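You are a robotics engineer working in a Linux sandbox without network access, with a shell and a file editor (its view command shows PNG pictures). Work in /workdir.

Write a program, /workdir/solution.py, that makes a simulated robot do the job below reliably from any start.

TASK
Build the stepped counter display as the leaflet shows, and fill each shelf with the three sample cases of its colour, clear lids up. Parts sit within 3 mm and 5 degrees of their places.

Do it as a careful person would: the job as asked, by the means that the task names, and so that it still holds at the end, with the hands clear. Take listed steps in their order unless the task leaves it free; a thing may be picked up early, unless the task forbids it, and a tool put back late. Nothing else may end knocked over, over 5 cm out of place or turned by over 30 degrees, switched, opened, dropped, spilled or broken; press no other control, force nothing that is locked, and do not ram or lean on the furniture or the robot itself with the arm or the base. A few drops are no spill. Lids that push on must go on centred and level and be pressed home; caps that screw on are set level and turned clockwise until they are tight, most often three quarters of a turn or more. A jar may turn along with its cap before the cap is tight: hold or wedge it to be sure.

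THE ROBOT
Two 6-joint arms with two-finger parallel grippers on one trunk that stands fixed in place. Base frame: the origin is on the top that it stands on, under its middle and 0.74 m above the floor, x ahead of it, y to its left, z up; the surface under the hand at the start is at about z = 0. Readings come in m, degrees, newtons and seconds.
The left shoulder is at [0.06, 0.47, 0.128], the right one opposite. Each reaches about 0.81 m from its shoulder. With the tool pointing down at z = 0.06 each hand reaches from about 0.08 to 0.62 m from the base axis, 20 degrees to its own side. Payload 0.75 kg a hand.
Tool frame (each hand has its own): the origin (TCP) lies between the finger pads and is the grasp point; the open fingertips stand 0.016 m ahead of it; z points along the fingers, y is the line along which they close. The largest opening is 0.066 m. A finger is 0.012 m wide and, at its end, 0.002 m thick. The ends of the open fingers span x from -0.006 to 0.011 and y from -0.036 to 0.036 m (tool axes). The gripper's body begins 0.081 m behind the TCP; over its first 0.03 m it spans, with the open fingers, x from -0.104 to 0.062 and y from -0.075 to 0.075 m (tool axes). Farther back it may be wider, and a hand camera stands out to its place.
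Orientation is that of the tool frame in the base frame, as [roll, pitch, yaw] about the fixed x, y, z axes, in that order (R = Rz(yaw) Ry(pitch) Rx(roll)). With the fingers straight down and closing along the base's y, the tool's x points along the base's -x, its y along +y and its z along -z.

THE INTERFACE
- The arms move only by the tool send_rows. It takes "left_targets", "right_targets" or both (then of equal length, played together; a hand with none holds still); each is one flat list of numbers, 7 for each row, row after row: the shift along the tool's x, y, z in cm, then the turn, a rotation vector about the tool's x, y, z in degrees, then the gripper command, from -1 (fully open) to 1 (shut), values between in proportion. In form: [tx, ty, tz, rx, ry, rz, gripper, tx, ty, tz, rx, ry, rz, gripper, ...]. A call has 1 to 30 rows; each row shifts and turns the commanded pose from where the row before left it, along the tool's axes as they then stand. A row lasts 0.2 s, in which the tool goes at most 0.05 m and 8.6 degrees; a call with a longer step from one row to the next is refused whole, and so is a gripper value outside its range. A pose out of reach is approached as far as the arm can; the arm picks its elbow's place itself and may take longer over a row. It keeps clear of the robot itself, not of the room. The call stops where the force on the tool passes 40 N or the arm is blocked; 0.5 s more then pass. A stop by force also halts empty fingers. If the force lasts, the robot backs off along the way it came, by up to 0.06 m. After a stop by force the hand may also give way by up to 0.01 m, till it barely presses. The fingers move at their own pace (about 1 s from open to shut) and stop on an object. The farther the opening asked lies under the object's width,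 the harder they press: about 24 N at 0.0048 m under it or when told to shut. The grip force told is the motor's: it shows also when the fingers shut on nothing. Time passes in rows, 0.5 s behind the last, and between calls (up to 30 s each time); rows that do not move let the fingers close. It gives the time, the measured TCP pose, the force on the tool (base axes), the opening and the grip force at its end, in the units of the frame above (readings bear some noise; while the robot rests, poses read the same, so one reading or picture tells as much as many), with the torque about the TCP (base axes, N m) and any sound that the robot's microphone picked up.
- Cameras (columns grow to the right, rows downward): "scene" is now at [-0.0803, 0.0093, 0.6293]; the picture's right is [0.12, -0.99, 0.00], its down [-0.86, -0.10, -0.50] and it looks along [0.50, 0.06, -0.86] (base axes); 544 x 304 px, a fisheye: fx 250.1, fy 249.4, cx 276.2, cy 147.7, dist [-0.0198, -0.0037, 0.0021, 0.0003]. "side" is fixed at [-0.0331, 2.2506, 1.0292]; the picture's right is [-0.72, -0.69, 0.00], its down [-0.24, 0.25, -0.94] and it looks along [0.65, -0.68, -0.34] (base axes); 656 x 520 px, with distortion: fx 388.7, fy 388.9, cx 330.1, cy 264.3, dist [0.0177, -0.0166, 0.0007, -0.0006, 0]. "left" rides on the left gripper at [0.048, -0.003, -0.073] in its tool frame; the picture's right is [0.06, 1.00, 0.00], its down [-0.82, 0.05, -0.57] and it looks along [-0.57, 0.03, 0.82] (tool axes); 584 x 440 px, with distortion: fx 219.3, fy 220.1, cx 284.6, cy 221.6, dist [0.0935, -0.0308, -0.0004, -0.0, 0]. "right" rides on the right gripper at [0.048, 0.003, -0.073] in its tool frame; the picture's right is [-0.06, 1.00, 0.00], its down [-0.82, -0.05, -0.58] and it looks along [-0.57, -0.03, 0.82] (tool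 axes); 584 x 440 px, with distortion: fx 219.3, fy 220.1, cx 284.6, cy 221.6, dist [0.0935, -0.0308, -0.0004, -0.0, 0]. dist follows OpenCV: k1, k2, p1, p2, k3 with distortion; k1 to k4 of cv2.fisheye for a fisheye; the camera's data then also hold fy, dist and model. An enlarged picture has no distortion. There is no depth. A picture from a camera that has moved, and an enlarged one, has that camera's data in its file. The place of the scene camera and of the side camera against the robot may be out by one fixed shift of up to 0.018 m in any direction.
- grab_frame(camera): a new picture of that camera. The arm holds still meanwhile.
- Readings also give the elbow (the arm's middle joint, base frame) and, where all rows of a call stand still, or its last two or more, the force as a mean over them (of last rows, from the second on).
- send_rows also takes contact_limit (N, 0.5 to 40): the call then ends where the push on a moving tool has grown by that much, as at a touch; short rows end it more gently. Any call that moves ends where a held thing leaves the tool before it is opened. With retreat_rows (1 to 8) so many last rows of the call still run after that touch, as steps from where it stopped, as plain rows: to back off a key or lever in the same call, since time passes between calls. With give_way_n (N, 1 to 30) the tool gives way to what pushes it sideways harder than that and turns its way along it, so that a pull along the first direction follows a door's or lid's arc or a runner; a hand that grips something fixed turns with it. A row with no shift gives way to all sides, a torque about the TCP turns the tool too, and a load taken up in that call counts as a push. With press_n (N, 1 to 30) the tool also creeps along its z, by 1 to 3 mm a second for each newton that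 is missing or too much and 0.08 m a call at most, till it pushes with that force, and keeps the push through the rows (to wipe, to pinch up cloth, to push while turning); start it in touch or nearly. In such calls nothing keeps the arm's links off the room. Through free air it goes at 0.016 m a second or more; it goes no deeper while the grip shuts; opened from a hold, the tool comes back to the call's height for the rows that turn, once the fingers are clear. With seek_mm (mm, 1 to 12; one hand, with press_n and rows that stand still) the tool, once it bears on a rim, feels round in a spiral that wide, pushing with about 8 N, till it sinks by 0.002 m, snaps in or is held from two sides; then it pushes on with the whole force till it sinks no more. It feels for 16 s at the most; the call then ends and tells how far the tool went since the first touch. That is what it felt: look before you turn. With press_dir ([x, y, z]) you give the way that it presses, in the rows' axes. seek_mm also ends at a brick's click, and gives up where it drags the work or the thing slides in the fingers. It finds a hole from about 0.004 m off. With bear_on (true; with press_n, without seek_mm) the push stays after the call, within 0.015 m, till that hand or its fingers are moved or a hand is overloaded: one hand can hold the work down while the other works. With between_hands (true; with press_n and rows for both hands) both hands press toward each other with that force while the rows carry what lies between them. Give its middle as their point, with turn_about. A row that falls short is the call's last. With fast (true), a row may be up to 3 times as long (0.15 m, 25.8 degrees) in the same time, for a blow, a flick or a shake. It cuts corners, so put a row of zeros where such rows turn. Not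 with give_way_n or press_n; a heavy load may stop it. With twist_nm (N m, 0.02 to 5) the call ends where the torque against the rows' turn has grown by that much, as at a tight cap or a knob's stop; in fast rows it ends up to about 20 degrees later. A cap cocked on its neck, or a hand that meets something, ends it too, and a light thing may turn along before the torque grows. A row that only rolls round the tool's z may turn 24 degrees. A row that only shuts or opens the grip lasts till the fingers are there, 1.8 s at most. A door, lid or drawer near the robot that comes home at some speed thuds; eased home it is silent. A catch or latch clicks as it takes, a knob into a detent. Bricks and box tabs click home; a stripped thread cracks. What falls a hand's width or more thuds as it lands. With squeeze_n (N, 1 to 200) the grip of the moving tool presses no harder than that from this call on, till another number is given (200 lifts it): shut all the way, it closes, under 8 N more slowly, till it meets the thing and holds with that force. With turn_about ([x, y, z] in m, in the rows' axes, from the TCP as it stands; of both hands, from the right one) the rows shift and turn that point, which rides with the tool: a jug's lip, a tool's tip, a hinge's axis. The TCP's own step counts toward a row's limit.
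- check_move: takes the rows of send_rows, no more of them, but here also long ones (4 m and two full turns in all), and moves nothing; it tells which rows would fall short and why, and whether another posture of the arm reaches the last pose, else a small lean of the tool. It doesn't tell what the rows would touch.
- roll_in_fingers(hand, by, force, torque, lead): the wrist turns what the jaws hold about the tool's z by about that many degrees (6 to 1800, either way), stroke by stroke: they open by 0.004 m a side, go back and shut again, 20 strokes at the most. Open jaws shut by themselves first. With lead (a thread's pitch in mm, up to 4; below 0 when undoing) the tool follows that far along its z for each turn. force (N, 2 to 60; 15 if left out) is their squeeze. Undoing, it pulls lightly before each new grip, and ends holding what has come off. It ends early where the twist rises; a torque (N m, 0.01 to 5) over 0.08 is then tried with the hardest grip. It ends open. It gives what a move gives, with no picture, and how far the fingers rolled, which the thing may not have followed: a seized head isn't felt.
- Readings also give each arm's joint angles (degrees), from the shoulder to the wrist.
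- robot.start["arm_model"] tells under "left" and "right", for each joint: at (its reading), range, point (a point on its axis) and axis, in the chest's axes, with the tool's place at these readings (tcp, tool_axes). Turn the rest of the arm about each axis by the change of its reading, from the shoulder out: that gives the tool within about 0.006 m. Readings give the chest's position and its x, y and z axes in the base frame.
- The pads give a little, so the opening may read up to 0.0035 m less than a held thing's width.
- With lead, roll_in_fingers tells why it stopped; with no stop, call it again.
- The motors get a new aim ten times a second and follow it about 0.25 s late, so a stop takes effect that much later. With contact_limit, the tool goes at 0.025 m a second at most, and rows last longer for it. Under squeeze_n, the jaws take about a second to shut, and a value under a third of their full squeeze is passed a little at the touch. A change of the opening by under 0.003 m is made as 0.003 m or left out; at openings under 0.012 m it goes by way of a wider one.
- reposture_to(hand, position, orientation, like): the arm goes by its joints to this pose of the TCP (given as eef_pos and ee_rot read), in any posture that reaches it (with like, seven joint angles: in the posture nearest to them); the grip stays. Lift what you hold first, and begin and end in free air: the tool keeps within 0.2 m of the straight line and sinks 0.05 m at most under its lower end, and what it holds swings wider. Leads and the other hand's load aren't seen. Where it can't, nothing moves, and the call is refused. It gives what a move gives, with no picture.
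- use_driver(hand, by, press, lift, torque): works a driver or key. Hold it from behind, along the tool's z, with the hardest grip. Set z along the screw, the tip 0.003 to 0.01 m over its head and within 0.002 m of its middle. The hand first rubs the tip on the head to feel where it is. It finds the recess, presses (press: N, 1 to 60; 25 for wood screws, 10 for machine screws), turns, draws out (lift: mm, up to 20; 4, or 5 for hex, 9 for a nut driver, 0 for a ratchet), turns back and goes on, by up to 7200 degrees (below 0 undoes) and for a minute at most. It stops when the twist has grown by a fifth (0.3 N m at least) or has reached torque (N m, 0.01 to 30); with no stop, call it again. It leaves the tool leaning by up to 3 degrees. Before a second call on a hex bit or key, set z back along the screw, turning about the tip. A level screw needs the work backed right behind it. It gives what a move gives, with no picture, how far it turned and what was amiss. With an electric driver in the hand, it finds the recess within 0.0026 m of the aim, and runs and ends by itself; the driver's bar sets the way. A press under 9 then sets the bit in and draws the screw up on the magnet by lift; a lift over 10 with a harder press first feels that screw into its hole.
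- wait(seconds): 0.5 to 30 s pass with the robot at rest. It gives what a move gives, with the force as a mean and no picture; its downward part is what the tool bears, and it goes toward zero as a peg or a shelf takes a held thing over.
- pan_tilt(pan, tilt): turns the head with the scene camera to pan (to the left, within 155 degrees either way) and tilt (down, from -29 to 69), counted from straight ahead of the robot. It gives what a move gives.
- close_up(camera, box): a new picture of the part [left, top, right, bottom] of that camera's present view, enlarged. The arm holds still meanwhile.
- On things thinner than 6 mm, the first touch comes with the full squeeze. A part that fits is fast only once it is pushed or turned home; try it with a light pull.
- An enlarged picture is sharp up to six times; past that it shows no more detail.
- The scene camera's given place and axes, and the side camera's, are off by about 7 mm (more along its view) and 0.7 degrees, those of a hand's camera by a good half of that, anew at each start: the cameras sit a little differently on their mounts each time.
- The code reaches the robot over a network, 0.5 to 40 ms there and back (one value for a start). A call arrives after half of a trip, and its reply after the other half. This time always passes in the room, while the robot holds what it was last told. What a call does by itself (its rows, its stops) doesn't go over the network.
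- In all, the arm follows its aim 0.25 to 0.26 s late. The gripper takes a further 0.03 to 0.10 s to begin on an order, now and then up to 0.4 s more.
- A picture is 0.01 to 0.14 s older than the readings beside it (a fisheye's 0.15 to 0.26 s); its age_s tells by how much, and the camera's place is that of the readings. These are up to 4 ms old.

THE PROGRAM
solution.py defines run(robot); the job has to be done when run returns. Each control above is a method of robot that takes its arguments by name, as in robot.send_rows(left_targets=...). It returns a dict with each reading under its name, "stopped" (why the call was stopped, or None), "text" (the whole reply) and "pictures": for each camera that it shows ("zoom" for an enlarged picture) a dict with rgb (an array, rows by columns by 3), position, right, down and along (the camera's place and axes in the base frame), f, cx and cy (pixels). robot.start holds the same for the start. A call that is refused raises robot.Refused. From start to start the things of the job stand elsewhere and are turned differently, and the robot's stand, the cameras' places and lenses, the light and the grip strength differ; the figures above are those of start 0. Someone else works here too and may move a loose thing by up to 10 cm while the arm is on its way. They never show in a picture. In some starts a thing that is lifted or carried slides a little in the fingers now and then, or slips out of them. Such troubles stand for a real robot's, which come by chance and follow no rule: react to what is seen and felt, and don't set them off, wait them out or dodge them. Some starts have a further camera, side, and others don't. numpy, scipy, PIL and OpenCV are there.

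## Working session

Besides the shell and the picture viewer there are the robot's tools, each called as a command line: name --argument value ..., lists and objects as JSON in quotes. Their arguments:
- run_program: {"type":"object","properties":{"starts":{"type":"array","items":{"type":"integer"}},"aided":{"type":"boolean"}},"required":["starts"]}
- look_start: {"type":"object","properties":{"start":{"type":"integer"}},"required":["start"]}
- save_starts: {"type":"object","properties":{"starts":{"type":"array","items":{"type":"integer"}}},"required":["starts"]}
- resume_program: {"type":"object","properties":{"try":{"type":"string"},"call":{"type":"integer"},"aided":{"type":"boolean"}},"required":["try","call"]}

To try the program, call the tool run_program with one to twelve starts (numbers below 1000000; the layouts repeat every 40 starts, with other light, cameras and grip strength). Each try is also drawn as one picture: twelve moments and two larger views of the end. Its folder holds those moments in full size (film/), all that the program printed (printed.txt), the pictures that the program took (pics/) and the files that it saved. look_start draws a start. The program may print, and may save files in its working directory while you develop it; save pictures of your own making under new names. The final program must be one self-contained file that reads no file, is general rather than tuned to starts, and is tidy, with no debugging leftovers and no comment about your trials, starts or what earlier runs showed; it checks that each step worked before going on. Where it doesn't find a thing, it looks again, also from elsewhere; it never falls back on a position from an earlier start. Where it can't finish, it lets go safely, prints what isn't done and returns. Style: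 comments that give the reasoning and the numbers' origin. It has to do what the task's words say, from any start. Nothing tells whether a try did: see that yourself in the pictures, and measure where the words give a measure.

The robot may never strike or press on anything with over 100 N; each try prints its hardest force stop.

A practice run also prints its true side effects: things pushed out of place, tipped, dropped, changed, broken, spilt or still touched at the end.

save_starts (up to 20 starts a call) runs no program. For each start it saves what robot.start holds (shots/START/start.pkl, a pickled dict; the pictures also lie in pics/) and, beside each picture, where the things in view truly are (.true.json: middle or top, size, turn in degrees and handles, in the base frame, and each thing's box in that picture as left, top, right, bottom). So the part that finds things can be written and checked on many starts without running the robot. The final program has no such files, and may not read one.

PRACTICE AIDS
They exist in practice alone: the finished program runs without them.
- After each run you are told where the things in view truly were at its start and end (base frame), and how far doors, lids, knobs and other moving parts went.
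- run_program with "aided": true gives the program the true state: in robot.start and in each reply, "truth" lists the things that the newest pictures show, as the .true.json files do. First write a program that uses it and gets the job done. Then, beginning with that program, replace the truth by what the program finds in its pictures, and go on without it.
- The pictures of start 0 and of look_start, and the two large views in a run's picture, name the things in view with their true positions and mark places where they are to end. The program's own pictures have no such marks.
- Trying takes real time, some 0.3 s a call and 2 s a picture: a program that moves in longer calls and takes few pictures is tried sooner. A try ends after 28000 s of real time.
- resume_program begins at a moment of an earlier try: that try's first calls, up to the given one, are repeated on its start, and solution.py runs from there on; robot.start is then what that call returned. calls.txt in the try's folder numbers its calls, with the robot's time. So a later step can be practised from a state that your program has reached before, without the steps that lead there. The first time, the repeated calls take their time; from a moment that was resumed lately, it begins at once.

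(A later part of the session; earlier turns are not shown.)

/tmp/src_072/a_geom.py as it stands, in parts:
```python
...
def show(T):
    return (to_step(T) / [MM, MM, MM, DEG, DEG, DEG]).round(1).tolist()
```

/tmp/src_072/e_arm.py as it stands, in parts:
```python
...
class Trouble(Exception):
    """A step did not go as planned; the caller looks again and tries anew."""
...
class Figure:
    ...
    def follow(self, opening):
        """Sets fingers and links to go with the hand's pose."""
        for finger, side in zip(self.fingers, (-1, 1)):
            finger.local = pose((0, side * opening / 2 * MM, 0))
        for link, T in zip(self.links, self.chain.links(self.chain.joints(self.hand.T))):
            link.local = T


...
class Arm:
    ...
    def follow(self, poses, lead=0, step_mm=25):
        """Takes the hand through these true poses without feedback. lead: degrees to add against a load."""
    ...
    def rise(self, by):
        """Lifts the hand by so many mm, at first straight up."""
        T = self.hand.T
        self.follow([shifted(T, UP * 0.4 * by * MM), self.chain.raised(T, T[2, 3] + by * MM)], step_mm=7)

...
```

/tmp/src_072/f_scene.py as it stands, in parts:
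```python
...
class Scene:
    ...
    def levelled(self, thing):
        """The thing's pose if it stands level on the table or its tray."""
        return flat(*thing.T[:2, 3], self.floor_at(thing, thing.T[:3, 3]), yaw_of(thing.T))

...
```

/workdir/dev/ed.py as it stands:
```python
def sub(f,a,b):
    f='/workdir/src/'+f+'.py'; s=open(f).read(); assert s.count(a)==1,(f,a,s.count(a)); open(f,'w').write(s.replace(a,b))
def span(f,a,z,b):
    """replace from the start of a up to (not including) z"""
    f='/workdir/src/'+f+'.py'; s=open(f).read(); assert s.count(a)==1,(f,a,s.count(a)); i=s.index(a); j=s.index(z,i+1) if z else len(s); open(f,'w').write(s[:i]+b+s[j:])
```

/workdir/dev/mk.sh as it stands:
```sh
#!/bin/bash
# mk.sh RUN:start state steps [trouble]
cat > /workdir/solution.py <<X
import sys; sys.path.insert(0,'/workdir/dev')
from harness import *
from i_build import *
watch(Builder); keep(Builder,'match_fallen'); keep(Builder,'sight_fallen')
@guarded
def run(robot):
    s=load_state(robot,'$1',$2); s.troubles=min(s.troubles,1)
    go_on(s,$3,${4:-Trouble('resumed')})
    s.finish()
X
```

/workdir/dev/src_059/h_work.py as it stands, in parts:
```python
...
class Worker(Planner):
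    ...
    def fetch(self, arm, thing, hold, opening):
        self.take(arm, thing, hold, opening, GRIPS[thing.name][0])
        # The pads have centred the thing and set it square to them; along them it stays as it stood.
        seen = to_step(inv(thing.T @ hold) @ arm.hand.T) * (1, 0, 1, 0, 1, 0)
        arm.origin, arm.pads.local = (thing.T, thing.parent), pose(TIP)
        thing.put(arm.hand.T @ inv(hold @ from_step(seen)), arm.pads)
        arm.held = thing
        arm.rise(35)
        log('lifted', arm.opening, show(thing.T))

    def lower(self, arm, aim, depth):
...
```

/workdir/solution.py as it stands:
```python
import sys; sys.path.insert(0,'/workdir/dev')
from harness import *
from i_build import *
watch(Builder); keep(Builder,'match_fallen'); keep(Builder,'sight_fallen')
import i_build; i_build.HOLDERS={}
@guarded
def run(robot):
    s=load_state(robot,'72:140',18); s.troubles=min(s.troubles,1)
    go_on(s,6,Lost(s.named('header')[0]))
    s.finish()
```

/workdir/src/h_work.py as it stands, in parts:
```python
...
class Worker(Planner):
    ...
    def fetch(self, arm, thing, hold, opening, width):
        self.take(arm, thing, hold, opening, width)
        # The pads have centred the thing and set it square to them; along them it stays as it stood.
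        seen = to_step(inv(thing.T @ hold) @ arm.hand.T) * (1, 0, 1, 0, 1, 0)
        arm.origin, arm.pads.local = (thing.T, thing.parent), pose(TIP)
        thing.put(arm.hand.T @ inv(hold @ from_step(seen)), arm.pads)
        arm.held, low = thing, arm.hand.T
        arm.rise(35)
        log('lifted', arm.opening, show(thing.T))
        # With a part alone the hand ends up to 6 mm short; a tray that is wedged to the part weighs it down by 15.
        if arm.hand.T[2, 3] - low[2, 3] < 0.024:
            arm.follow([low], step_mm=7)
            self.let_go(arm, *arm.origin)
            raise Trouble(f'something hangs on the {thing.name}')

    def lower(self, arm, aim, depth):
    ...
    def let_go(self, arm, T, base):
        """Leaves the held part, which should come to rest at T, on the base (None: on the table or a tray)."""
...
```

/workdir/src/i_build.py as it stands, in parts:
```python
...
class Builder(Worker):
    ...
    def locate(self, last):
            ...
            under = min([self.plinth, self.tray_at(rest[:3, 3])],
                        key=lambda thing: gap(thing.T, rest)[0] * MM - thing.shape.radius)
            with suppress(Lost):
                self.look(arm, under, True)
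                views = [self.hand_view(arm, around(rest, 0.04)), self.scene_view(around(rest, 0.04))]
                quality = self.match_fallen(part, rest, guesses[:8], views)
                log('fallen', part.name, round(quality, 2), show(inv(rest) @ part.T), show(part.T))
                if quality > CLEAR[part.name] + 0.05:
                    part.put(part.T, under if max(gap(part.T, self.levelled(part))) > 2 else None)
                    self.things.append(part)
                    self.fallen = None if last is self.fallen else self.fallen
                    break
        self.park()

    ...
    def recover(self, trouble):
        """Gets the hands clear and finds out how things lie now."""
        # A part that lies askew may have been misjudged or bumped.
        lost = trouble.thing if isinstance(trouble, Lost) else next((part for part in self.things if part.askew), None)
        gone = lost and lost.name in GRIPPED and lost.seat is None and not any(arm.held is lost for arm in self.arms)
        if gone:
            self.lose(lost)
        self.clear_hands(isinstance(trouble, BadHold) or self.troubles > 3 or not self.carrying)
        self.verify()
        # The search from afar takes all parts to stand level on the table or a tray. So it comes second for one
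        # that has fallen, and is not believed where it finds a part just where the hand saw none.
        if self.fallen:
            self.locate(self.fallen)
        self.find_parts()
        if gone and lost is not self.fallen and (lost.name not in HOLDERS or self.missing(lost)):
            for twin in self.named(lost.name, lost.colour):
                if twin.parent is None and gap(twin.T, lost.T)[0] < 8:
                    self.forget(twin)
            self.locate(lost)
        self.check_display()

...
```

```bash
cd /workdir/dev; ./lg 74:140 '.' 170 | grep -v "steer\|refind\|  ov \|display\|pkl" | head -64
```

```text
STATE 19 call 953
find header blue [ 402.1 -318.2    4.2] -4 q0.84 c0.96
sighted [-21.7 13.1 0.1 0.0 0.1 0.0] [417.8 -333.6 2.1 0.0 0.0 175.5]
look right tray q0.76 all0.76 [[60 64]]  by [0.9 -0.3 1.5 -0.1 -0.6 0.0] 
  guesses [(94 0.78 4) (94 0.78 4) (94 0.78 4) (94 0.78 4) (80 0.71 1) (74 0.62 3) (74 0.62 3) (73 0.62 3) (27 0.0 172) (27 0.0 172)]
fallen header 0.78 [11.4 -12.8 2.0 0.1 3.7 0.3] [407.4 -320.0 4.1 -5.7 0.3 175.8]
FILL header blue [-77.0 0.0 81.0] right 0.92 [407.4 -320.0 4.1 -5.7 0.3 175.8] [0.0 1.2 68.6 116.4 116.4 -20.5]
look right header q0.69 all0.71 [[55 55] [44 44]]  by [1.8 0.6 -0.5 -0.0 -0.3 0.1] 
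look right header q0.69 all0.72 [[39 39] [47 65]]  by [-0.1 0.2 0.5 0.1 -0.2 0.0] 
at header [-0.3 0.6 0.4 0.1 -0.1 0.3]
opening 3.4
lifted 3.4 [402.3 -320.8 38.3 -8.0 7.0 175.1]
look right plinth q0.56 all0.57 [[226 226] [98 103] [105 105] [112 112] [102 104]] held0.63 by [3.6 1.3 0.2 0.3 -1.7 0.3] [2.3 -0.5 0.4 0.8 -3.3 -0.0]
  seen [2.4 0.0 46.7 -4.6 0.6 -1.0]
look right plinth q0.55 all0.56 [[237 238] [83 103] [113 131] [136 136] [135 135]] held0.65 by [-1.5 -0.2 2.6 -0.4 0.2 -0.2] [4.3 -0.3 -0.5 -0.1 -2.8 -0.1]
  seen [2.4 1.0 36.9 0.1 -1.1 1.2]
  lower [-0.0 -1.0 35.5] [-0.1 -1.3 35.5] [-0.1 -2.2 35.5] [-0.1 -2.7 35.4] [0.1 -3.6 35.5] [-0.1 -4.7 35.1] [-0.0 -4.9 35.0]
look right plinth q0.59 all0.60 [[243 243] [80 96] [121 121] [125 125] [126 126]] held0.61 by [-2.2 -0.9 -2.4 0.2 0.8 -0.1] [4.9 -0.2 2.5 0.9 0.6 -0.6]
  seen [-1.9 -1.1 35.1 0.1 1.5 0.3]
look right plinth q0.55 all0.57 [[242 246] [65 87] [111 114] [118 118] [118 118]] held0.65 by [2.4 0.4 3.4 -0.7 -0.7 0.3] [2.9 -0.3 -1.3 0.2 1.3 -0.7]
  seen [1.8 -2.1 36.7 0.3 -1.2 0.5]
  lower [0.4 -1.1 35.4] [0.9 -1.2 35.2] [0.7 -2.2 35.0] [0.6 -2.0 35.0] [0.8 -2.6 35.0] [0.8 -3.0 34.9] [0.9 -3.7 34.8]
look right plinth q0.59 all0.61 [[211 211] [78 85] [131 131]] held0.69 by [-3.4 -0.8 -3.4 0.4 1.1 -0.4] [5.7 -0.2 3.2 -1.2 4.7 0.7]
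  seen [2.1 0.0 34.1 0.2 -0.9 -0.1]
look right plinth q0.59 all0.59 [[245 245] [65 85] [115 115] [116 116] [123 123]] held0.59 by [1.1 1.4 -0.1 0.4 -0.3 0.1] [3.0 -0.3 -0.2 0.3 6.7 -0.5]
  seen [-1.4 2.4 41.3 1.6 2.0 0.2]
  lower [1.1 -1.9 37.5] [1.1 -2.0 37.4] [1.2 -2.4 37.4] [0.8 -3.2 37.2] [0.9 -4.1 37.2] [1.5 -5.1 36.8] [1.6 -5.7 36.8]
look right plinth q0.56 all0.59 [[245 245] [88 88] [110 110] [110 110] [110 110]] held0.74 by [-0.7 -1.0 0.5 -0.3 0.1 -0.0] [4.3 -0.1 1.6 -0.5 11.9 0.5]
  seen [2.4 0.2 34.3 0.3 -1.1 0.0]
look right plinth q0.59 all0.60 [[252 252] [45 74] [115 115] [116 116] [116 116]] held0.61 by [0.1 0.5 -0.4 0.1 0.1 0.0] [2.2 -0.3 0.5 0.7 13.3 -0.8]
  seen [-2.3 0.6 39.4 1.7 2.0 0.5]
  lower [0.8 -2.3 36.8] [0.8 -3.0 36.7] [1.0 -3.3 36.7] [1.0 -3.6 36.6] [1.1 -4.2 36.3] [1.3 -4.3 36.1] [1.5 -5.2 36.1]
look right plinth q0.56 all0.59 [[244 244] [74 76] [88 88] [89 89] [89 90]] held0.72 by [-0.2 -0.3 1.0 -0.3 -0.0 -0.0] [3.1 -0.0 0.7 -0.4 18.3 0.3]
  seen [3.1 0.0 34.5 0.2 -1.7 -0.0]
look right plinth q0.57 all0.58 [[266 266] [49 67] [88 88] [90 91] [88 90]] held0.59 by [-0.2 -0.4 -1.4 -0.0 0.3 0.0] [1.7 -0.4 1.4 1.1 19.3 -0.9]
  seen [-2.3 0.4 39.7 1.3 1.8 0.5]
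  lower [0.9 -1.7 36.0] [1.4 -1.0 35.9] [1.7 -1.8 35.8] [1.5 -2.5 35.8] [1.7 -3.3 35.8] [1.8 -3.4 35.7] [2.0 -3.9 35.7]
look right plinth q0.55 all0.58 [[227 227] [52 56] [94 94] [94 94] [94 94]] held0.71 by [0.4 0.2 2.9 -0.3 -0.1 0.1] [2.3 0.1 -0.5 -0.1 24.7 0.3]
  seen [5.0 1.4 34.0 -0.1 -1.4 0.1]
look right plinth q0.56 all0.56 [[248 248] [37 37] [36 36] [38 39] [84 85] [83 84] [83 84]] held0.54 by [0.3 0.3 -0.0 0.3 -0.2 -0.2] [0.8 0.9 -2.7 0.5 24.6 -0.7]
  seen [0.3 1.8 43.2 -0.5 1.0 0.2]
  lower [0.1 -0.9 35.9] [0.1 -1.4 36.0] [0.2 -1.6 35.8] [0.0 -2.2 35.9] [0.1 -2.2 35.8] [0.2 -3.4 35.9] [0.2 -3.7 35.8]
look right plinth q0.56 all0.54 [[245 246] [23 51] [52 52] [50 50] [50 50]] held0.47 by [-0.8 0.5 -1.6 0.2 0.2 -0.2] [5.6 0.3 -0.4 -0.5 21.6 0.9]
  seen [2.3 -5.6 32.8 -8.1 -1.3 -0.6]
look right plinth q0.56 all0.54 [[253 254] [37 49] [45 45] [54 54] [55 55] [52 52]] held0.46 by [0.8 0.1 2.6 -0.3 -0.5 0.1] [7.2 1.0 -1.8 -0.4 17.4 0.1]
  seen [0.1 -5.9 40.7 -5.4 0.3 0.8]
  lower [-0.0 -1.8 33.4] [0.3 -3.4 32.4] [0.2 -3.7 31.4] [0.5 -1.2 31.2] [0.5 -0.7 31.1] [0.3 -0.9 30.9] [0.3 -1.5 30.7]
look right plinth q0.56 all0.54 [[173 201] [35 46] [76 76] [76 77] [78 78]] held0.44 by [0.2 -0.5 -1.3 0.1 0.2 0.4] [12.5 0.6 2.5 -0.4 12.8 0.7]
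TROUBLE the header is not where it was
STATE 20 call 1227
look right plinth q0.58 all0.56 [[256 256] [38 39] [78 79] [81 81] [81 81]] held0.46 by [-0.8 -0.8 0.0 -0.3 0.1 0.0] [10.0 0.6 6.7 -0.5 22.3 -0.8]
  seen [1.9 9.0 40.2 10.5 -0.3 0.9]
look right plinth q0.56 all0.58 [[250 250] [63 76] [75 77] [76 76] [77 77]] held0.65 by [1.1 1.3 0.4 0.3 -0.4 -0.2] [2.3 -0.1 -0.7 0.1 16.9 0.2]
  seen [-0.5 -6.1 52.6 -6.2 0.4 -1.6]
  lower [-0.1 -1.8 35.1] [-0.0 -2.0 35.1] [-0.4 -3.1 35.0] [-0.5 -3.9 34.9] [-0.6 -5.0 34.8] [-0.8 -5.6 34.6] [-0.8 -6.3 34.6]
look right plinth q0.56 all0.59 [[250 250] [74 74] [86 86] [83 86] [83 85]] held0.73 by [-0.1 -1.0 1.2 -0.1 0.1 0.1] [1.9 -0.0 -0.7 0.4 21.5 0.2]
  seen [0.3 -0.9 33.8 -0.2 0.7 0.8]
look right plinth q0.54 all0.53 [[254 255] [40 49] [57 60] [69 69] [64 64] [62 62]] held0.47 by [0.5 2.0 2.4 -0.2 -0.5 -0.2] [16.1 0.7 10.6 -0.5 6.0 1.0]
  seen [3.1 -19.7 22.5 -16.2 -1.5 -0.3]
  lower [0.4 0.1 19.0] [0.7 -0.4 18.4] [0.7 -0.3 18.1] [0.6 -1.0 17.5] [0.4 -1.0 16.6] [0.4 -1.2 16.3] [0.4 -1.4 16.3]
look right plinth q0.56 all0.58 [[144 196] [39 39] [49 65] [101 114] [114 114] [112 117]] held0.67 by [1.8 -0.6 -2.2 0.0 -0.4 0.4] [3.1 -0.2 -2.9 -1.6 7.4 0.6]
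  seen [0.6 2.8 35.2 0.2 -0.7 0.1]
look right plinth q0.57 all0.57 [[130 247] [59 82] [103 103] [106 111] [112 112]] held0.60 by [-1.4 -1.0 -1.4 0.1 0.7 -0.1] [2.2 -0.5 -2.1 0.5 8.2 -0.6]
  seen [-4.8 -5.5 38.5 1.6 2.9 0.7]
```

View /workdir/runs/074_start140/film.png

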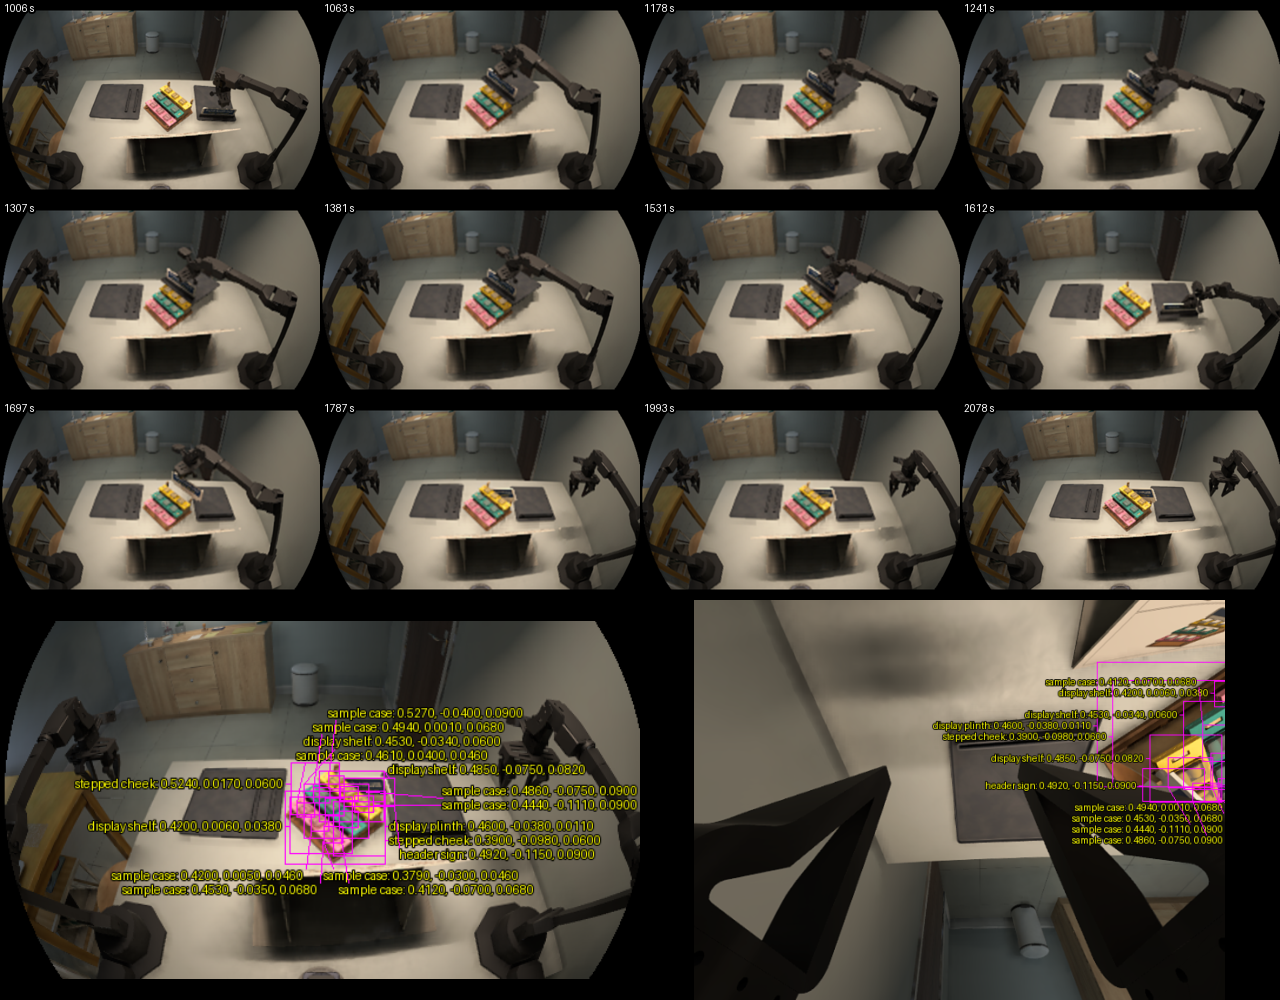

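```bash
cd /workdir/dev; cat > e4.py <<'EOF'
from ed import *
sub('h_work','''        arm.held, low = thing, arm.hand.T
        arm.rise(35)
        log('lifted', arm.opening, show(thing.T))
        # With a part alone the hand ends up to 6 mm short; a tray that is wedged to the part weighs it down by 15.
        if arm.hand.T[2, 3] - low[2, 3] < 0.024:
            arm.follow([low], step_mm=7)
            self.let_go(arm, *arm.origin)
            raise Trouble(f'something hangs on the {thing.name}')
''','''        arm.held = thing
        arm.rise(35)
        log('lifted', arm.opening, show(thing.T))
''')
sub('i_build','''                    part.put(part.T, under if max(gap(part.T, self.levelled(part))) > 2 else None)
''','''                    # What stands in a holder has to be gripped upright; aslant it would wedge and lift the tray.
                    in_holder = part.name in HOLDERS and under is not self.plinth
                    level = max(gap(part.T, self.levelled(part))) < (10 if in_holder else 2)
                    part.put(self.levelled(part) if level else part.T, None if level else under)
''')
sub('i_build','''        # The search from afar takes all parts to stand level on the table or a tray. So it comes second for one
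        # that has fallen, and is not believed where it finds a part just where the hand saw none.
''','''        # The search from afar takes all parts to stand level on the table or a tray. So it comes second for one
        # that has fallen. Nor is it believed where it finds a part just where the hand saw none, unless that is
        # a thin one in its holder, which the hand sees edge-on.
''')
EOF
python3 e4.py; ./mk.sh 72:140 18 6 "Lost(s.named('header')[0])"
```

```text
(no output)
```

resume_program --try "072_start140" --call 953

```text
start 140: the program ran to its end; ended at 1092 s after 82 calls; force stops 0; side effects: none; picture: runs/075_start140/film.png
truly, at the start (base frame, m): display plinth middle [0.568, -0.064, 0.011], turned -88.0 degrees; stepped cheek middle [0.53, 0.144, 0.055], turned 89.0 degrees; stepped cheek middle [0.531, 0.192, 0.055], turned 89.0 degrees; display shelf middle [0.54, -0.331, 0.009], turned 85.0 degrees; sample case middle [0.533, 0.302, 0.013], turned 82.0 degrees; sample case middle [0.607, 0.24, 0.013], turned 82.0 degrees; sample case middle [0.459, 0.363, 0.013], turned 82.0 degrees; display shelf middle [0.466, -0.325, 0.009], turned 85.0 degrees; sample case middle [0.609, 0.36, 0.013], turned 92.0 degrees; sample case middle [0.457, 0.243, 0.013], turned 92.0 degrees; sample case middle [0.532, 0.242, 0.013], turned 97.0 degrees; display shelf middle [0.613, -0.337, 0.009], turned 85.0 degrees; sample case middle [0.458, 0.303, 0.013], turned 97.0 degrees; sample case middle [0.518, 0.354, 0.013], turned 86.0 degrees; sample case middle [0.593, 0.31, 0.013], turned 7.0 degrees; header sign middle [0.404, -0.32, 0.042], turned 85.0 degrees
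truly, at the end (base frame, m): display plinth middle [0.457, -0.044, 0.011], turned 40.0 degrees; stepped cheek middle [0.525, 0.013, 0.06], turned -140.0 degrees; stepped cheek middle [0.39, -0.101, 0.06], turned -140.0 degrees; display shelf middle [0.419, 0.001, 0.038], turned -140.0 degrees; sample case middle [0.378, -0.034, 0.046], turned 130.0 degrees; sample case middle [0.42, 0.001, 0.046], turned 40.0 degrees; sample case middle [0.46, 0.035, 0.046], turned 130.0 degrees; display shelf middle [0.453, -0.038, 0.06], turned 40.0 degrees; sample case middle [0.412, -0.074, 0.068], turned 130.0 degrees; sample case middle [0.495, -0.004, 0.068], turned 130.0 degrees; sample case middle [0.453, -0.039, 0.068], turned 130.0 degrees; display shelf middle [0.486, -0.078, 0.082], turned 40.0 degrees; sample case middle [0.527, -0.044, 0.09], turned 130.0 degrees; sample case middle [0.445, -0.114, 0.09], turned 130.0 degrees; sample case middle [0.486, -0.079, 0.09], turned 40.0 degrees; header sign middle [0.507, -0.103, 0.119], turned 40.0 degrees
places left 0
```

```bash
cd /workdir/dev; python3 build.py; wc -l /workdir/solution.py; head -60 /workdir/solution.py
```

```text
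never read: ['run']
undefined: set()
2425 lines; longer than 130: []
2425 /workdir/solution.py
"""Builds the stepped counter display and fills it with the sample cases.

The order is the leaflet's: two cheeks into the plinth's grooves, the pink, teal and yellow shelves onto their
tabs, three cases into each shelf, the header into the forks. Before the cheeks and again before the shelves the
plinth is slid to where the arms can work on it.

The arms are soft and their readings are off by more than the parts' play. So every thing has a model of its
edges, and before each grasp and each insertion the hand, the held part and the seat are fitted to fresh
pictures. Each part is inspected on its seat, a case also for its lid, before the next is fetched. When a step
fails, the hands are taken away, the table is surveyed anew, and the job goes on from how the things lie then.
A shelf or case that has fallen on its side or back is first laid down the right way up.
"""
from contextlib import suppress
from functools import cached_property
from itertools import combinations, product

import cv2
import numpy as np
from scipy.linalg import block_diag
from scipy.ndimage import gaussian_filter1d
from scipy.spatial import ConvexHull
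from scipy.spatial.transform import Rotation

MM = 0.001
DEG = np.pi / 180
UP = np.array([0.0, 0.0, 1.0])


# ------------------------------------------------------------------ poses (4 x 4 matrices, metres)

def pose(at=(0, 0, 0), turn=None):
    T = np.eye(4)
    T[:3, 3] = at
    if turn is not None:
        T[:3, :3] = turn
    return T


def rot(axis, degrees):
    c, s = np.cos(degrees * DEG), np.sin(degrees * DEG)
    return np.array({'x': [[1, 0, 0], [0, c, -s], [0, s, c]],
                     'y': [[c, 0, s], [0, 1, 0], [-s, 0, c]],
                     'z': [[c, -s, 0], [s, c, 0], [0, 0, 1]]}[axis], float)


def flat(x, y, z, yaw):
    """The pose of a thing that stands level."""
    return pose((x, y, z), rot('z', yaw))


def inv(T):
    return pose(-T[:3, :3].T @ T[:3, 3], T[:3, :3].T)


def carry(T, points):
    return np.asarray(points, float) @ T[:3, :3].T + T[:3, 3]


def from_step(step):
    return pose(step[:3], Rotation.from_rotvec(step[3:]).as_matrix())
```

run_program --starts '[144,145,146,147,148,149]'

```text
start 144: the program ran to its end; ended at 580 s after 566 calls; force stops 0; side effects: none; picture: runs/076_start144/film.png
truly, at the start (base frame, m): display plinth middle [0.532, 0.02, 0.011], turned 102.0 degrees; stepped cheek middle [0.546, 0.203, 0.055], turned 93.0 degrees; stepped cheek middle [0.543, 0.251, 0.055], turned 93.0 degrees; display shelf middle [0.554, -0.306, 0.009], turned 81.0 degrees; sample case middle [0.536, 0.361, 0.013], turned 86.0 degrees; sample case middle [0.615, 0.305, 0.013], turned 86.0 degrees; sample case middle [0.42, 0.423, 0.013], turned -30.0 degrees; display shelf middle [0.481, -0.295, 0.009], turned 81.0 degrees; sample case middle [0.608, 0.425, 0.013], turned 96.0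 degrees; sample case middle [0.465, 0.296, 0.013], turned 96.0 degrees; sample case middle [0.54, 0.301, 0.013], turned 101.0 degrees; display shelf middle [0.627, -0.317, 0.009], turned 81.0 degrees; sample case middle [0.461, 0.356, 0.013], turned 101.0 degrees; sample case middle [0.491, 0.413, 0.013], turned -68.0 degrees; sample case middle [0.611, 0.365, 0.013], turned 91.0 degrees; header sign middle [0.42, -0.286, 0.042], turned 81.0 degrees
truly, at the end (base frame, m): display plinth middle [0.439, 0.016, 0.011], turned -140.0 degrees; stepped cheek middle [0.506, 0.074, 0.06], turned -140.0 degrees; stepped cheek middle [0.372, -0.041, 0.06], turned -140.0 degrees; display shelf middle [0.401, 0.062, 0.038], turned -139.0 degrees; sample case middle [0.536, 0.361, 0.013], turned 86.0 degrees; sample case middle [0.615, 0.305, 0.013], turned 86.0 degrees; sample case middle [0.42, 0.423, 0.013], turned -30.0 degrees; display shelf middle [0.429, -0.269, 0.009], turned 81.0 degrees; sample case middle [0.608, 0.425, 0.013], turned 96.0 degrees; sample case middle [0.465, 0.296, 0.013], turned 96.0 degrees; sample case middle [0.54, 0.301, 0.013], turned 101.0 degrees; display shelf middle [0.605, -0.31, 0.009], turned 81.0 degrees; sample case middle [0.461, 0.356, 0.013], turned 101.0 degrees; sample case middle [0.491, 0.413, 0.013], turned -68.0 degrees; sample case middle [0.611, 0.365, 0.013], turned 91.0 degrees; header sign middle [0.398, -0.276, 0.042], turned 81.0 degrees
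Trying again: the fingers missed the shelf
Trying again: no hand can bring the teal shelf to its place
Trying again: no hand can bring the teal shelf to its place
Trying again: no hand can bring the teal shelf to its place
Trying again: no hand can bring the teal shelf to its place
Trying again: no hand can bring the teal shelf to its place
Trying again: no hand can bring the teal shelf to its place
Trying again: no hand can bring the teal shelf to its place
Trying again: no hand can bring the teal shelf to its place
Trying again: no hand can bring the teal shelf to its place
Giving up: no hand can bring the teal shelf to its place
Not in place: teal shelf, yellow shelf, pink case, pink case, pink case, teal case, teal case, teal case, yellow case, yellow case, yellow case, blue header

start 145: the program ran to its end; ended at 1142 s after 1016 calls; force stops 0; side effects: none; picture: runs/076_start145/film.png
truly, at the start (base frame, m): display plinth middle [0.581, -0.058, 0.011], turned -88.0 degrees; stepped cheek middle [0.53, 0.137, 0.055], turned 90.0 degrees; stepped cheek middle [0.53, 0.185, 0.055], turned 90.0 degrees; display shelf middle [0.569, -0.322, 0.009], turned 88.0 degrees; sample case middle [0.53, 0.295, 0.013], turned 83.0 degrees; sample case middle [0.61, 0.228, 0.013], turned -71.0 degrees; sample case middle [0.363, 0.326, 0.009], turned 148.0 degrees; display shelf middle [0.495, -0.319, 0.009], turned 88.0 degrees; sample case middle [0.605, 0.355, 0.013], turned 93.0 degrees; sample case middle [0.448, 0.376, 0.013], turned -58.0 degrees; sample case middle [0.53, 0.235, 0.013], turned 98.0 degrees; display shelf middle [0.643, -0.324, 0.009], turned 88.0 degrees; sample case middle [0.455, 0.295, 0.013], turned 98.0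 degrees; sample case middle [0.53, 0.355, 0.013], turned 88.0 degrees; sample case middle [0.605, 0.295, 0.013], turned 88.0 degrees; header sign middle [0.433, -0.318, 0.042], turned 88.0 degrees
truly, at the end (base frame, m): display plinth middle [0.431, -0.04, 0.011], turned 40.0 degrees; stepped cheek middle [0.364, -0.097, 0.06], turned -140.0 degrees; stepped cheek middle [0.498, 0.016, 0.06], turned -140.0 degrees; display shelf middle [0.392, 0.005, 0.038], turned -140.0 degrees; sample case middle [0.351, -0.03, 0.046], turned 130.0 degrees; sample case middle [0.393, 0.005, 0.046], turned -50.0 degrees; sample case middle [0.433, 0.04, 0.046], turned 130.0 degrees; display shelf middle [0.426, -0.034, 0.06], turned -140.0 degrees; sample case middle [0.384, -0.069, 0.068], turned 130.0 degrees; sample case middle [0.467, 0.001, 0.068], turned -50.0 degrees; sample case middle [0.426, -0.034, 0.068], turned 130.0 degrees; display shelf middle [0.459, -0.075, 0.082], turned 40.0 degrees; sample case middle [0.418, -0.109, 0.09], turned 130.0 degrees; sample case middle [0.501, -0.039, 0.09], turned 130.0 degrees; sample case middle [0.46, -0.075, 0.09], turned 40.0 degrees; header sign middle [0.481, -0.099, 0.119], turned -140.0 degrees
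The display is built and filled.

start 146: the program ran to its end; ended at 1017 s after 940 calls; force stops 0; side effects: none; picture: runs/076_start146/film.png
truly, at the start (base frame, m): display plinth middle [0.492, -0.046, 0.011], turned 101.0 degrees; stepped cheek middle [0.48, 0.137, 0.055], turned 90.0 degrees; stepped cheek middle [0.48, 0.185, 0.055], turned 90.0 degrees; display shelf middle [0.491, -0.366, 0.009], turned 76.0 degrees; sample case middle [0.48, 0.295, 0.013], turned 83.0 degrees; sample case middle [0.555, 0.235, 0.013], turned 83.0 degrees; sample case middle [0.405, 0.355, 0.013], turned 83.0 degrees; display shelf middle [0.419, -0.348, 0.009], turned 76.0 degrees; sample case middle [0.555, 0.355, 0.013], turned 93.0 degrees; sample case middle [0.363, 0.243, 0.013], turned 9.0 degrees; sample case middle [0.48, 0.235, 0.013], turned 98.0 degrees; display shelf middle [0.563, -0.384, 0.009], turned 76.0 degrees; sample case middle [0.313, 0.377, 0.009], turned -102.0 degrees; sample case middle [0.458, 0.36, 0.013], turned 7.0 degrees; sample case middle [0.555, 0.295, 0.013], turned 88.0 degrees; header sign middle [0.359, -0.333, 0.042], turned 76.0 degrees
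truly, at the end (base frame, m): display plinth middle [0.431, -0.038, 0.011], turned -151.0 degrees; stepped cheek middle [0.508, 0.005, 0.06], turned -151.0 degrees; stepped cheek middle [0.355, -0.082, 0.06], turned -151.0 degrees; display shelf middle [0.402, 0.014, 0.038], turned -151.0 degrees; sample case middle [0.355, -0.014, 0.046], turned 119.0 degrees; sample case middle [0.402, 0.013, 0.046], turned 120.0 degrees; sample case middle [0.449, 0.04, 0.046], turned 29.0 degrees; display shelf middle [0.428, -0.031, 0.06], turned 29.0 degrees; sample case middle [0.38, -0.058, 0.068], turned 119.0 degrees; sample case middle [0.475, -0.005, 0.068], turned 119.0 degrees; sample case middle [0.428, -0.031, 0.068], turned -150.0 degrees; display shelf middle [0.453, -0.077, 0.082], turned -151.0 degrees; sample case middle [0.453, -0.077, 0.09], turned 119.0 degrees; sample case middle [0.501, -0.051, 0.09], turned 30.0 degrees; sample case middle [0.406, -0.103, 0.09], turned 119.0 degrees; header sign middle [0.47, -0.105, 0.119], turned -151.0 degrees
The display is built and filled.

start 147: the program ran to its end; ended at 1055 s after 980 calls; force stops 0; side effects: none; picture: runs/076_start147/film.png
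truly, at the start (base frame, m): display plinth middle [0.568, -0.084, 0.011], turned -80.0 degrees; stepped cheek middle [0.53, 0.137, 0.055], turned 90.0 degrees; stepped cheek middle [0.53, 0.185, 0.055], turned 90.0 degrees; display shelf middle [0.546, -0.368, 0.009], turned 95.0 degrees; sample case middle [0.362, 0.261, 0.009], turned -111.0 degrees; sample case middle [0.605, 0.235, 0.013], turned 83.0 degrees; sample case middle [0.455, 0.355, 0.013], turned 83.0 degrees; display shelf middle [0.472, -0.375, 0.009], turned 95.0 degrees; sample case middle [0.605, 0.355, 0.013], turned 93.0 degrees; sample case middle [0.551, 0.298, 0.013], turned -110.0 degrees; sample case middle [0.447, 0.236, 0.013], turned 3.0 degrees; display shelf middle [0.62, -0.362, 0.009], turned 95.0 degrees; sample case middle [0.5, 0.24, 0.013], turned -84.0 degrees; sample case middle [0.53, 0.355, 0.013], turned 88.0 degrees; sample case middle [0.605, 0.295, 0.013], turned 88.0 degrees; header sign middle [0.411, -0.38, 0.042], turned 95.0 degrees
truly, at the end (base frame, m): display plinth middle [0.46, -0.044, 0.011], turned 38.0 degrees; stepped cheek middle [0.391, -0.098, 0.06], turned -142.0 degrees; stepped cheek middle [0.53, 0.01, 0.06], turned -142.0 degrees; display shelf middle [0.423, 0.004, 0.038], turned 38.0 degrees; sample case middle [0.381, -0.029, 0.046], turned -142.0 degrees; sample case middle [0.423, 0.005, 0.046], turned 38.0 degrees; sample case middle [0.466, 0.037, 0.046], turned 128.0 degrees; display shelf middle [0.456, -0.038, 0.06], turned 38.0 degrees; sample case middle [0.497, -0.004, 0.068], turned 128.0 degrees; sample case middle [0.414, -0.071, 0.068], turned 128.0 degrees; sample case middle [0.456, -0.038, 0.068], turned 128.0 degrees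; display shelf middle [0.487, -0.078, 0.082], turned 38.0 degrees; sample case middle [0.445, -0.11, 0.09], turned -52.0 degrees; sample case middle [0.53, -0.044, 0.09], turned 128.0 degrees; sample case middle [0.487, -0.077, 0.09], turned 128.0 degrees; header sign middle [0.508, -0.104, 0.119], turned 38.0 degrees
The display is built and filled.

start 148: the program ran to its end; ended at 1083 s after 971 calls; force stops 0; side effects: none; picture: runs/076_start148/film.png
truly, at the start (base frame, m): display plinth middle [0.5, -0.049, 0.011], turned 91.0 degrees; stepped cheek middle [0.53, 0.137, 0.055], turned 90.0 degrees; stepped cheek middle [0.53, 0.185, 0.055], turned 90.0 degrees; display shelf middle [0.561, -0.323, 0.009], turned 79.0 degrees; sample case middle [0.516, 0.293, 0.013], turned -178.0 degrees; sample case middle [0.605, 0.235, 0.013], turned 83.0 degrees; sample case middle [0.36, 0.332, 0.009], turned 145.0 degrees; display shelf middle [0.488, -0.309, 0.009], turned 79.0 degrees; sample case middle [0.605, 0.355, 0.013], turned 93.0 degrees; sample case middle [0.455, 0.235, 0.013], turned 93.0 degrees; sample case middle [0.545, 0.222, 0.013], turned 178.0 degrees; display shelf middle [0.633, -0.337, 0.009], turned 79.0 degrees; sample case middle [0.455, 0.295, 0.013], turned 98.0 degrees; sample case middle [0.503, 0.38, 0.013], turned 147.0 degrees; sample case middle [0.605, 0.295, 0.013], turned 88.0 degrees; header sign middle [0.427, -0.297, 0.042], turned 79.0 degrees
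truly, at the end (base frame, m): display plinth middle [0.447, -0.039, 0.011], turned -149.0 degrees; stepped cheek middle [0.372, -0.085, 0.06], turned -149.0 degrees; stepped cheek middle [0.523, 0.006, 0.06], turned -149.0 degrees; display shelf middle [0.417, 0.012, 0.038], turned 31.0 degrees; sample case middle [0.371, -0.016, 0.046], turned -149.0 degrees; sample case middle [0.463, 0.039, 0.046], turned 31.0 degrees; sample case middle [0.417, 0.012, 0.046], turned 121.0 degrees; display shelf middle [0.443, -0.033, 0.06], turned 31.0 degrees; sample case middle [0.397, -0.061, 0.068], turned 121.0 degrees; sample case middle [0.489, -0.006, 0.068], turned 121.0 degrees; sample case middle [0.443, -0.033, 0.068], turned -149.0 degrees; display shelf middle [0.47, -0.078, 0.082], turned 31.0 degrees; sample case middle [0.516, -0.051, 0.09], turned 121.0 degrees; sample case middle [0.424, -0.105, 0.09], turned 31.0 degrees; sample case middle [0.47, -0.077, 0.09], turned 121.0 degrees; header sign middle [0.488, -0.105, 0.119], turned -149.0 degrees
The display is built and filled.

start 149: the program ran to its end; ended at 1139 s after 1039 calls; force stops 0; side effects: none; picture: runs/076_start149/film.png
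truly, at the start (base frame, m): display plinth middle [0.474, -0.035, 0.011], turned 93.0 degrees; stepped cheek middle [0.484, 0.133, 0.055], turned 93.0 degrees; stepped cheek middle [0.481, 0.181, 0.055], turned 93.0 degrees; display shelf middle [0.514, -0.295, 0.009], turned 87.0 degrees; sample case middle [0.475, 0.291, 0.013], turned 86.0 degrees; sample case middle [0.32, 0.228, 0.009], turned 96.0 degrees; sample case middle [0.354, 0.358, 0.013], turned 16.0 degrees; display shelf middle [0.441, -0.291, 0.009], turned 87.0 degrees; sample case middle [0.546, 0.355, 0.013], turned 96.0 degrees; sample case middle [0.556, 0.245, 0.013], turned -1.0 degrees; sample case middle [0.466, 0.227, 0.013], turned 56.0 degrees; display shelf middle [0.588, -0.3, 0.009], turned 87.0 degrees; sample case middle [0.4, 0.287, 0.013], turned 101.0 degrees; sample case middle [0.483, 0.374, 0.013], turned -77.0 degrees; sample case middle [0.55, 0.295, 0.013], turned 91.0 degrees; header sign middle [0.379, -0.287, 0.042], turned 87.0 degrees
truly, at the end (base frame, m): display plinth middle [0.41, -0.037, 0.011], turned -160.0 degrees; stepped cheek middle [0.493, -0.007, 0.06], turned -160.0 degrees; stepped cheek middle [0.328, -0.068, 0.06], turned -160.0 degrees; display shelf middle [0.39, 0.019, 0.038], turned -160.0 degrees; sample case middle [0.34, 0.0, 0.046], turned 110.0 degrees; sample case middle [0.441, 0.036, 0.046], turned -160.0 degrees; sample case middle [0.39, 0.019, 0.046], turned -70.0 degrees; display shelf middle [0.407, -0.03, 0.06], turned 20.0 degrees; sample case middle [0.357, -0.049, 0.068], turned 110.0 degrees; sample case middle [0.458, -0.011, 0.068], turned 20.0 degrees; sample case middle [0.408, -0.031, 0.068], turned 110.0 degrees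; display shelf middle [0.426, -0.079, 0.082], turned -160.0 degrees; sample case middle [0.477, -0.06, 0.09], turned 110.0 degrees; sample case middle [0.375, -0.097, 0.09], turned -70.0 degrees; sample case middle [0.426, -0.078, 0.09], turned 110.0 degrees; header sign middle [0.437, -0.109, 0.119], turned -160.0 degrees
The display is built and filled.
```

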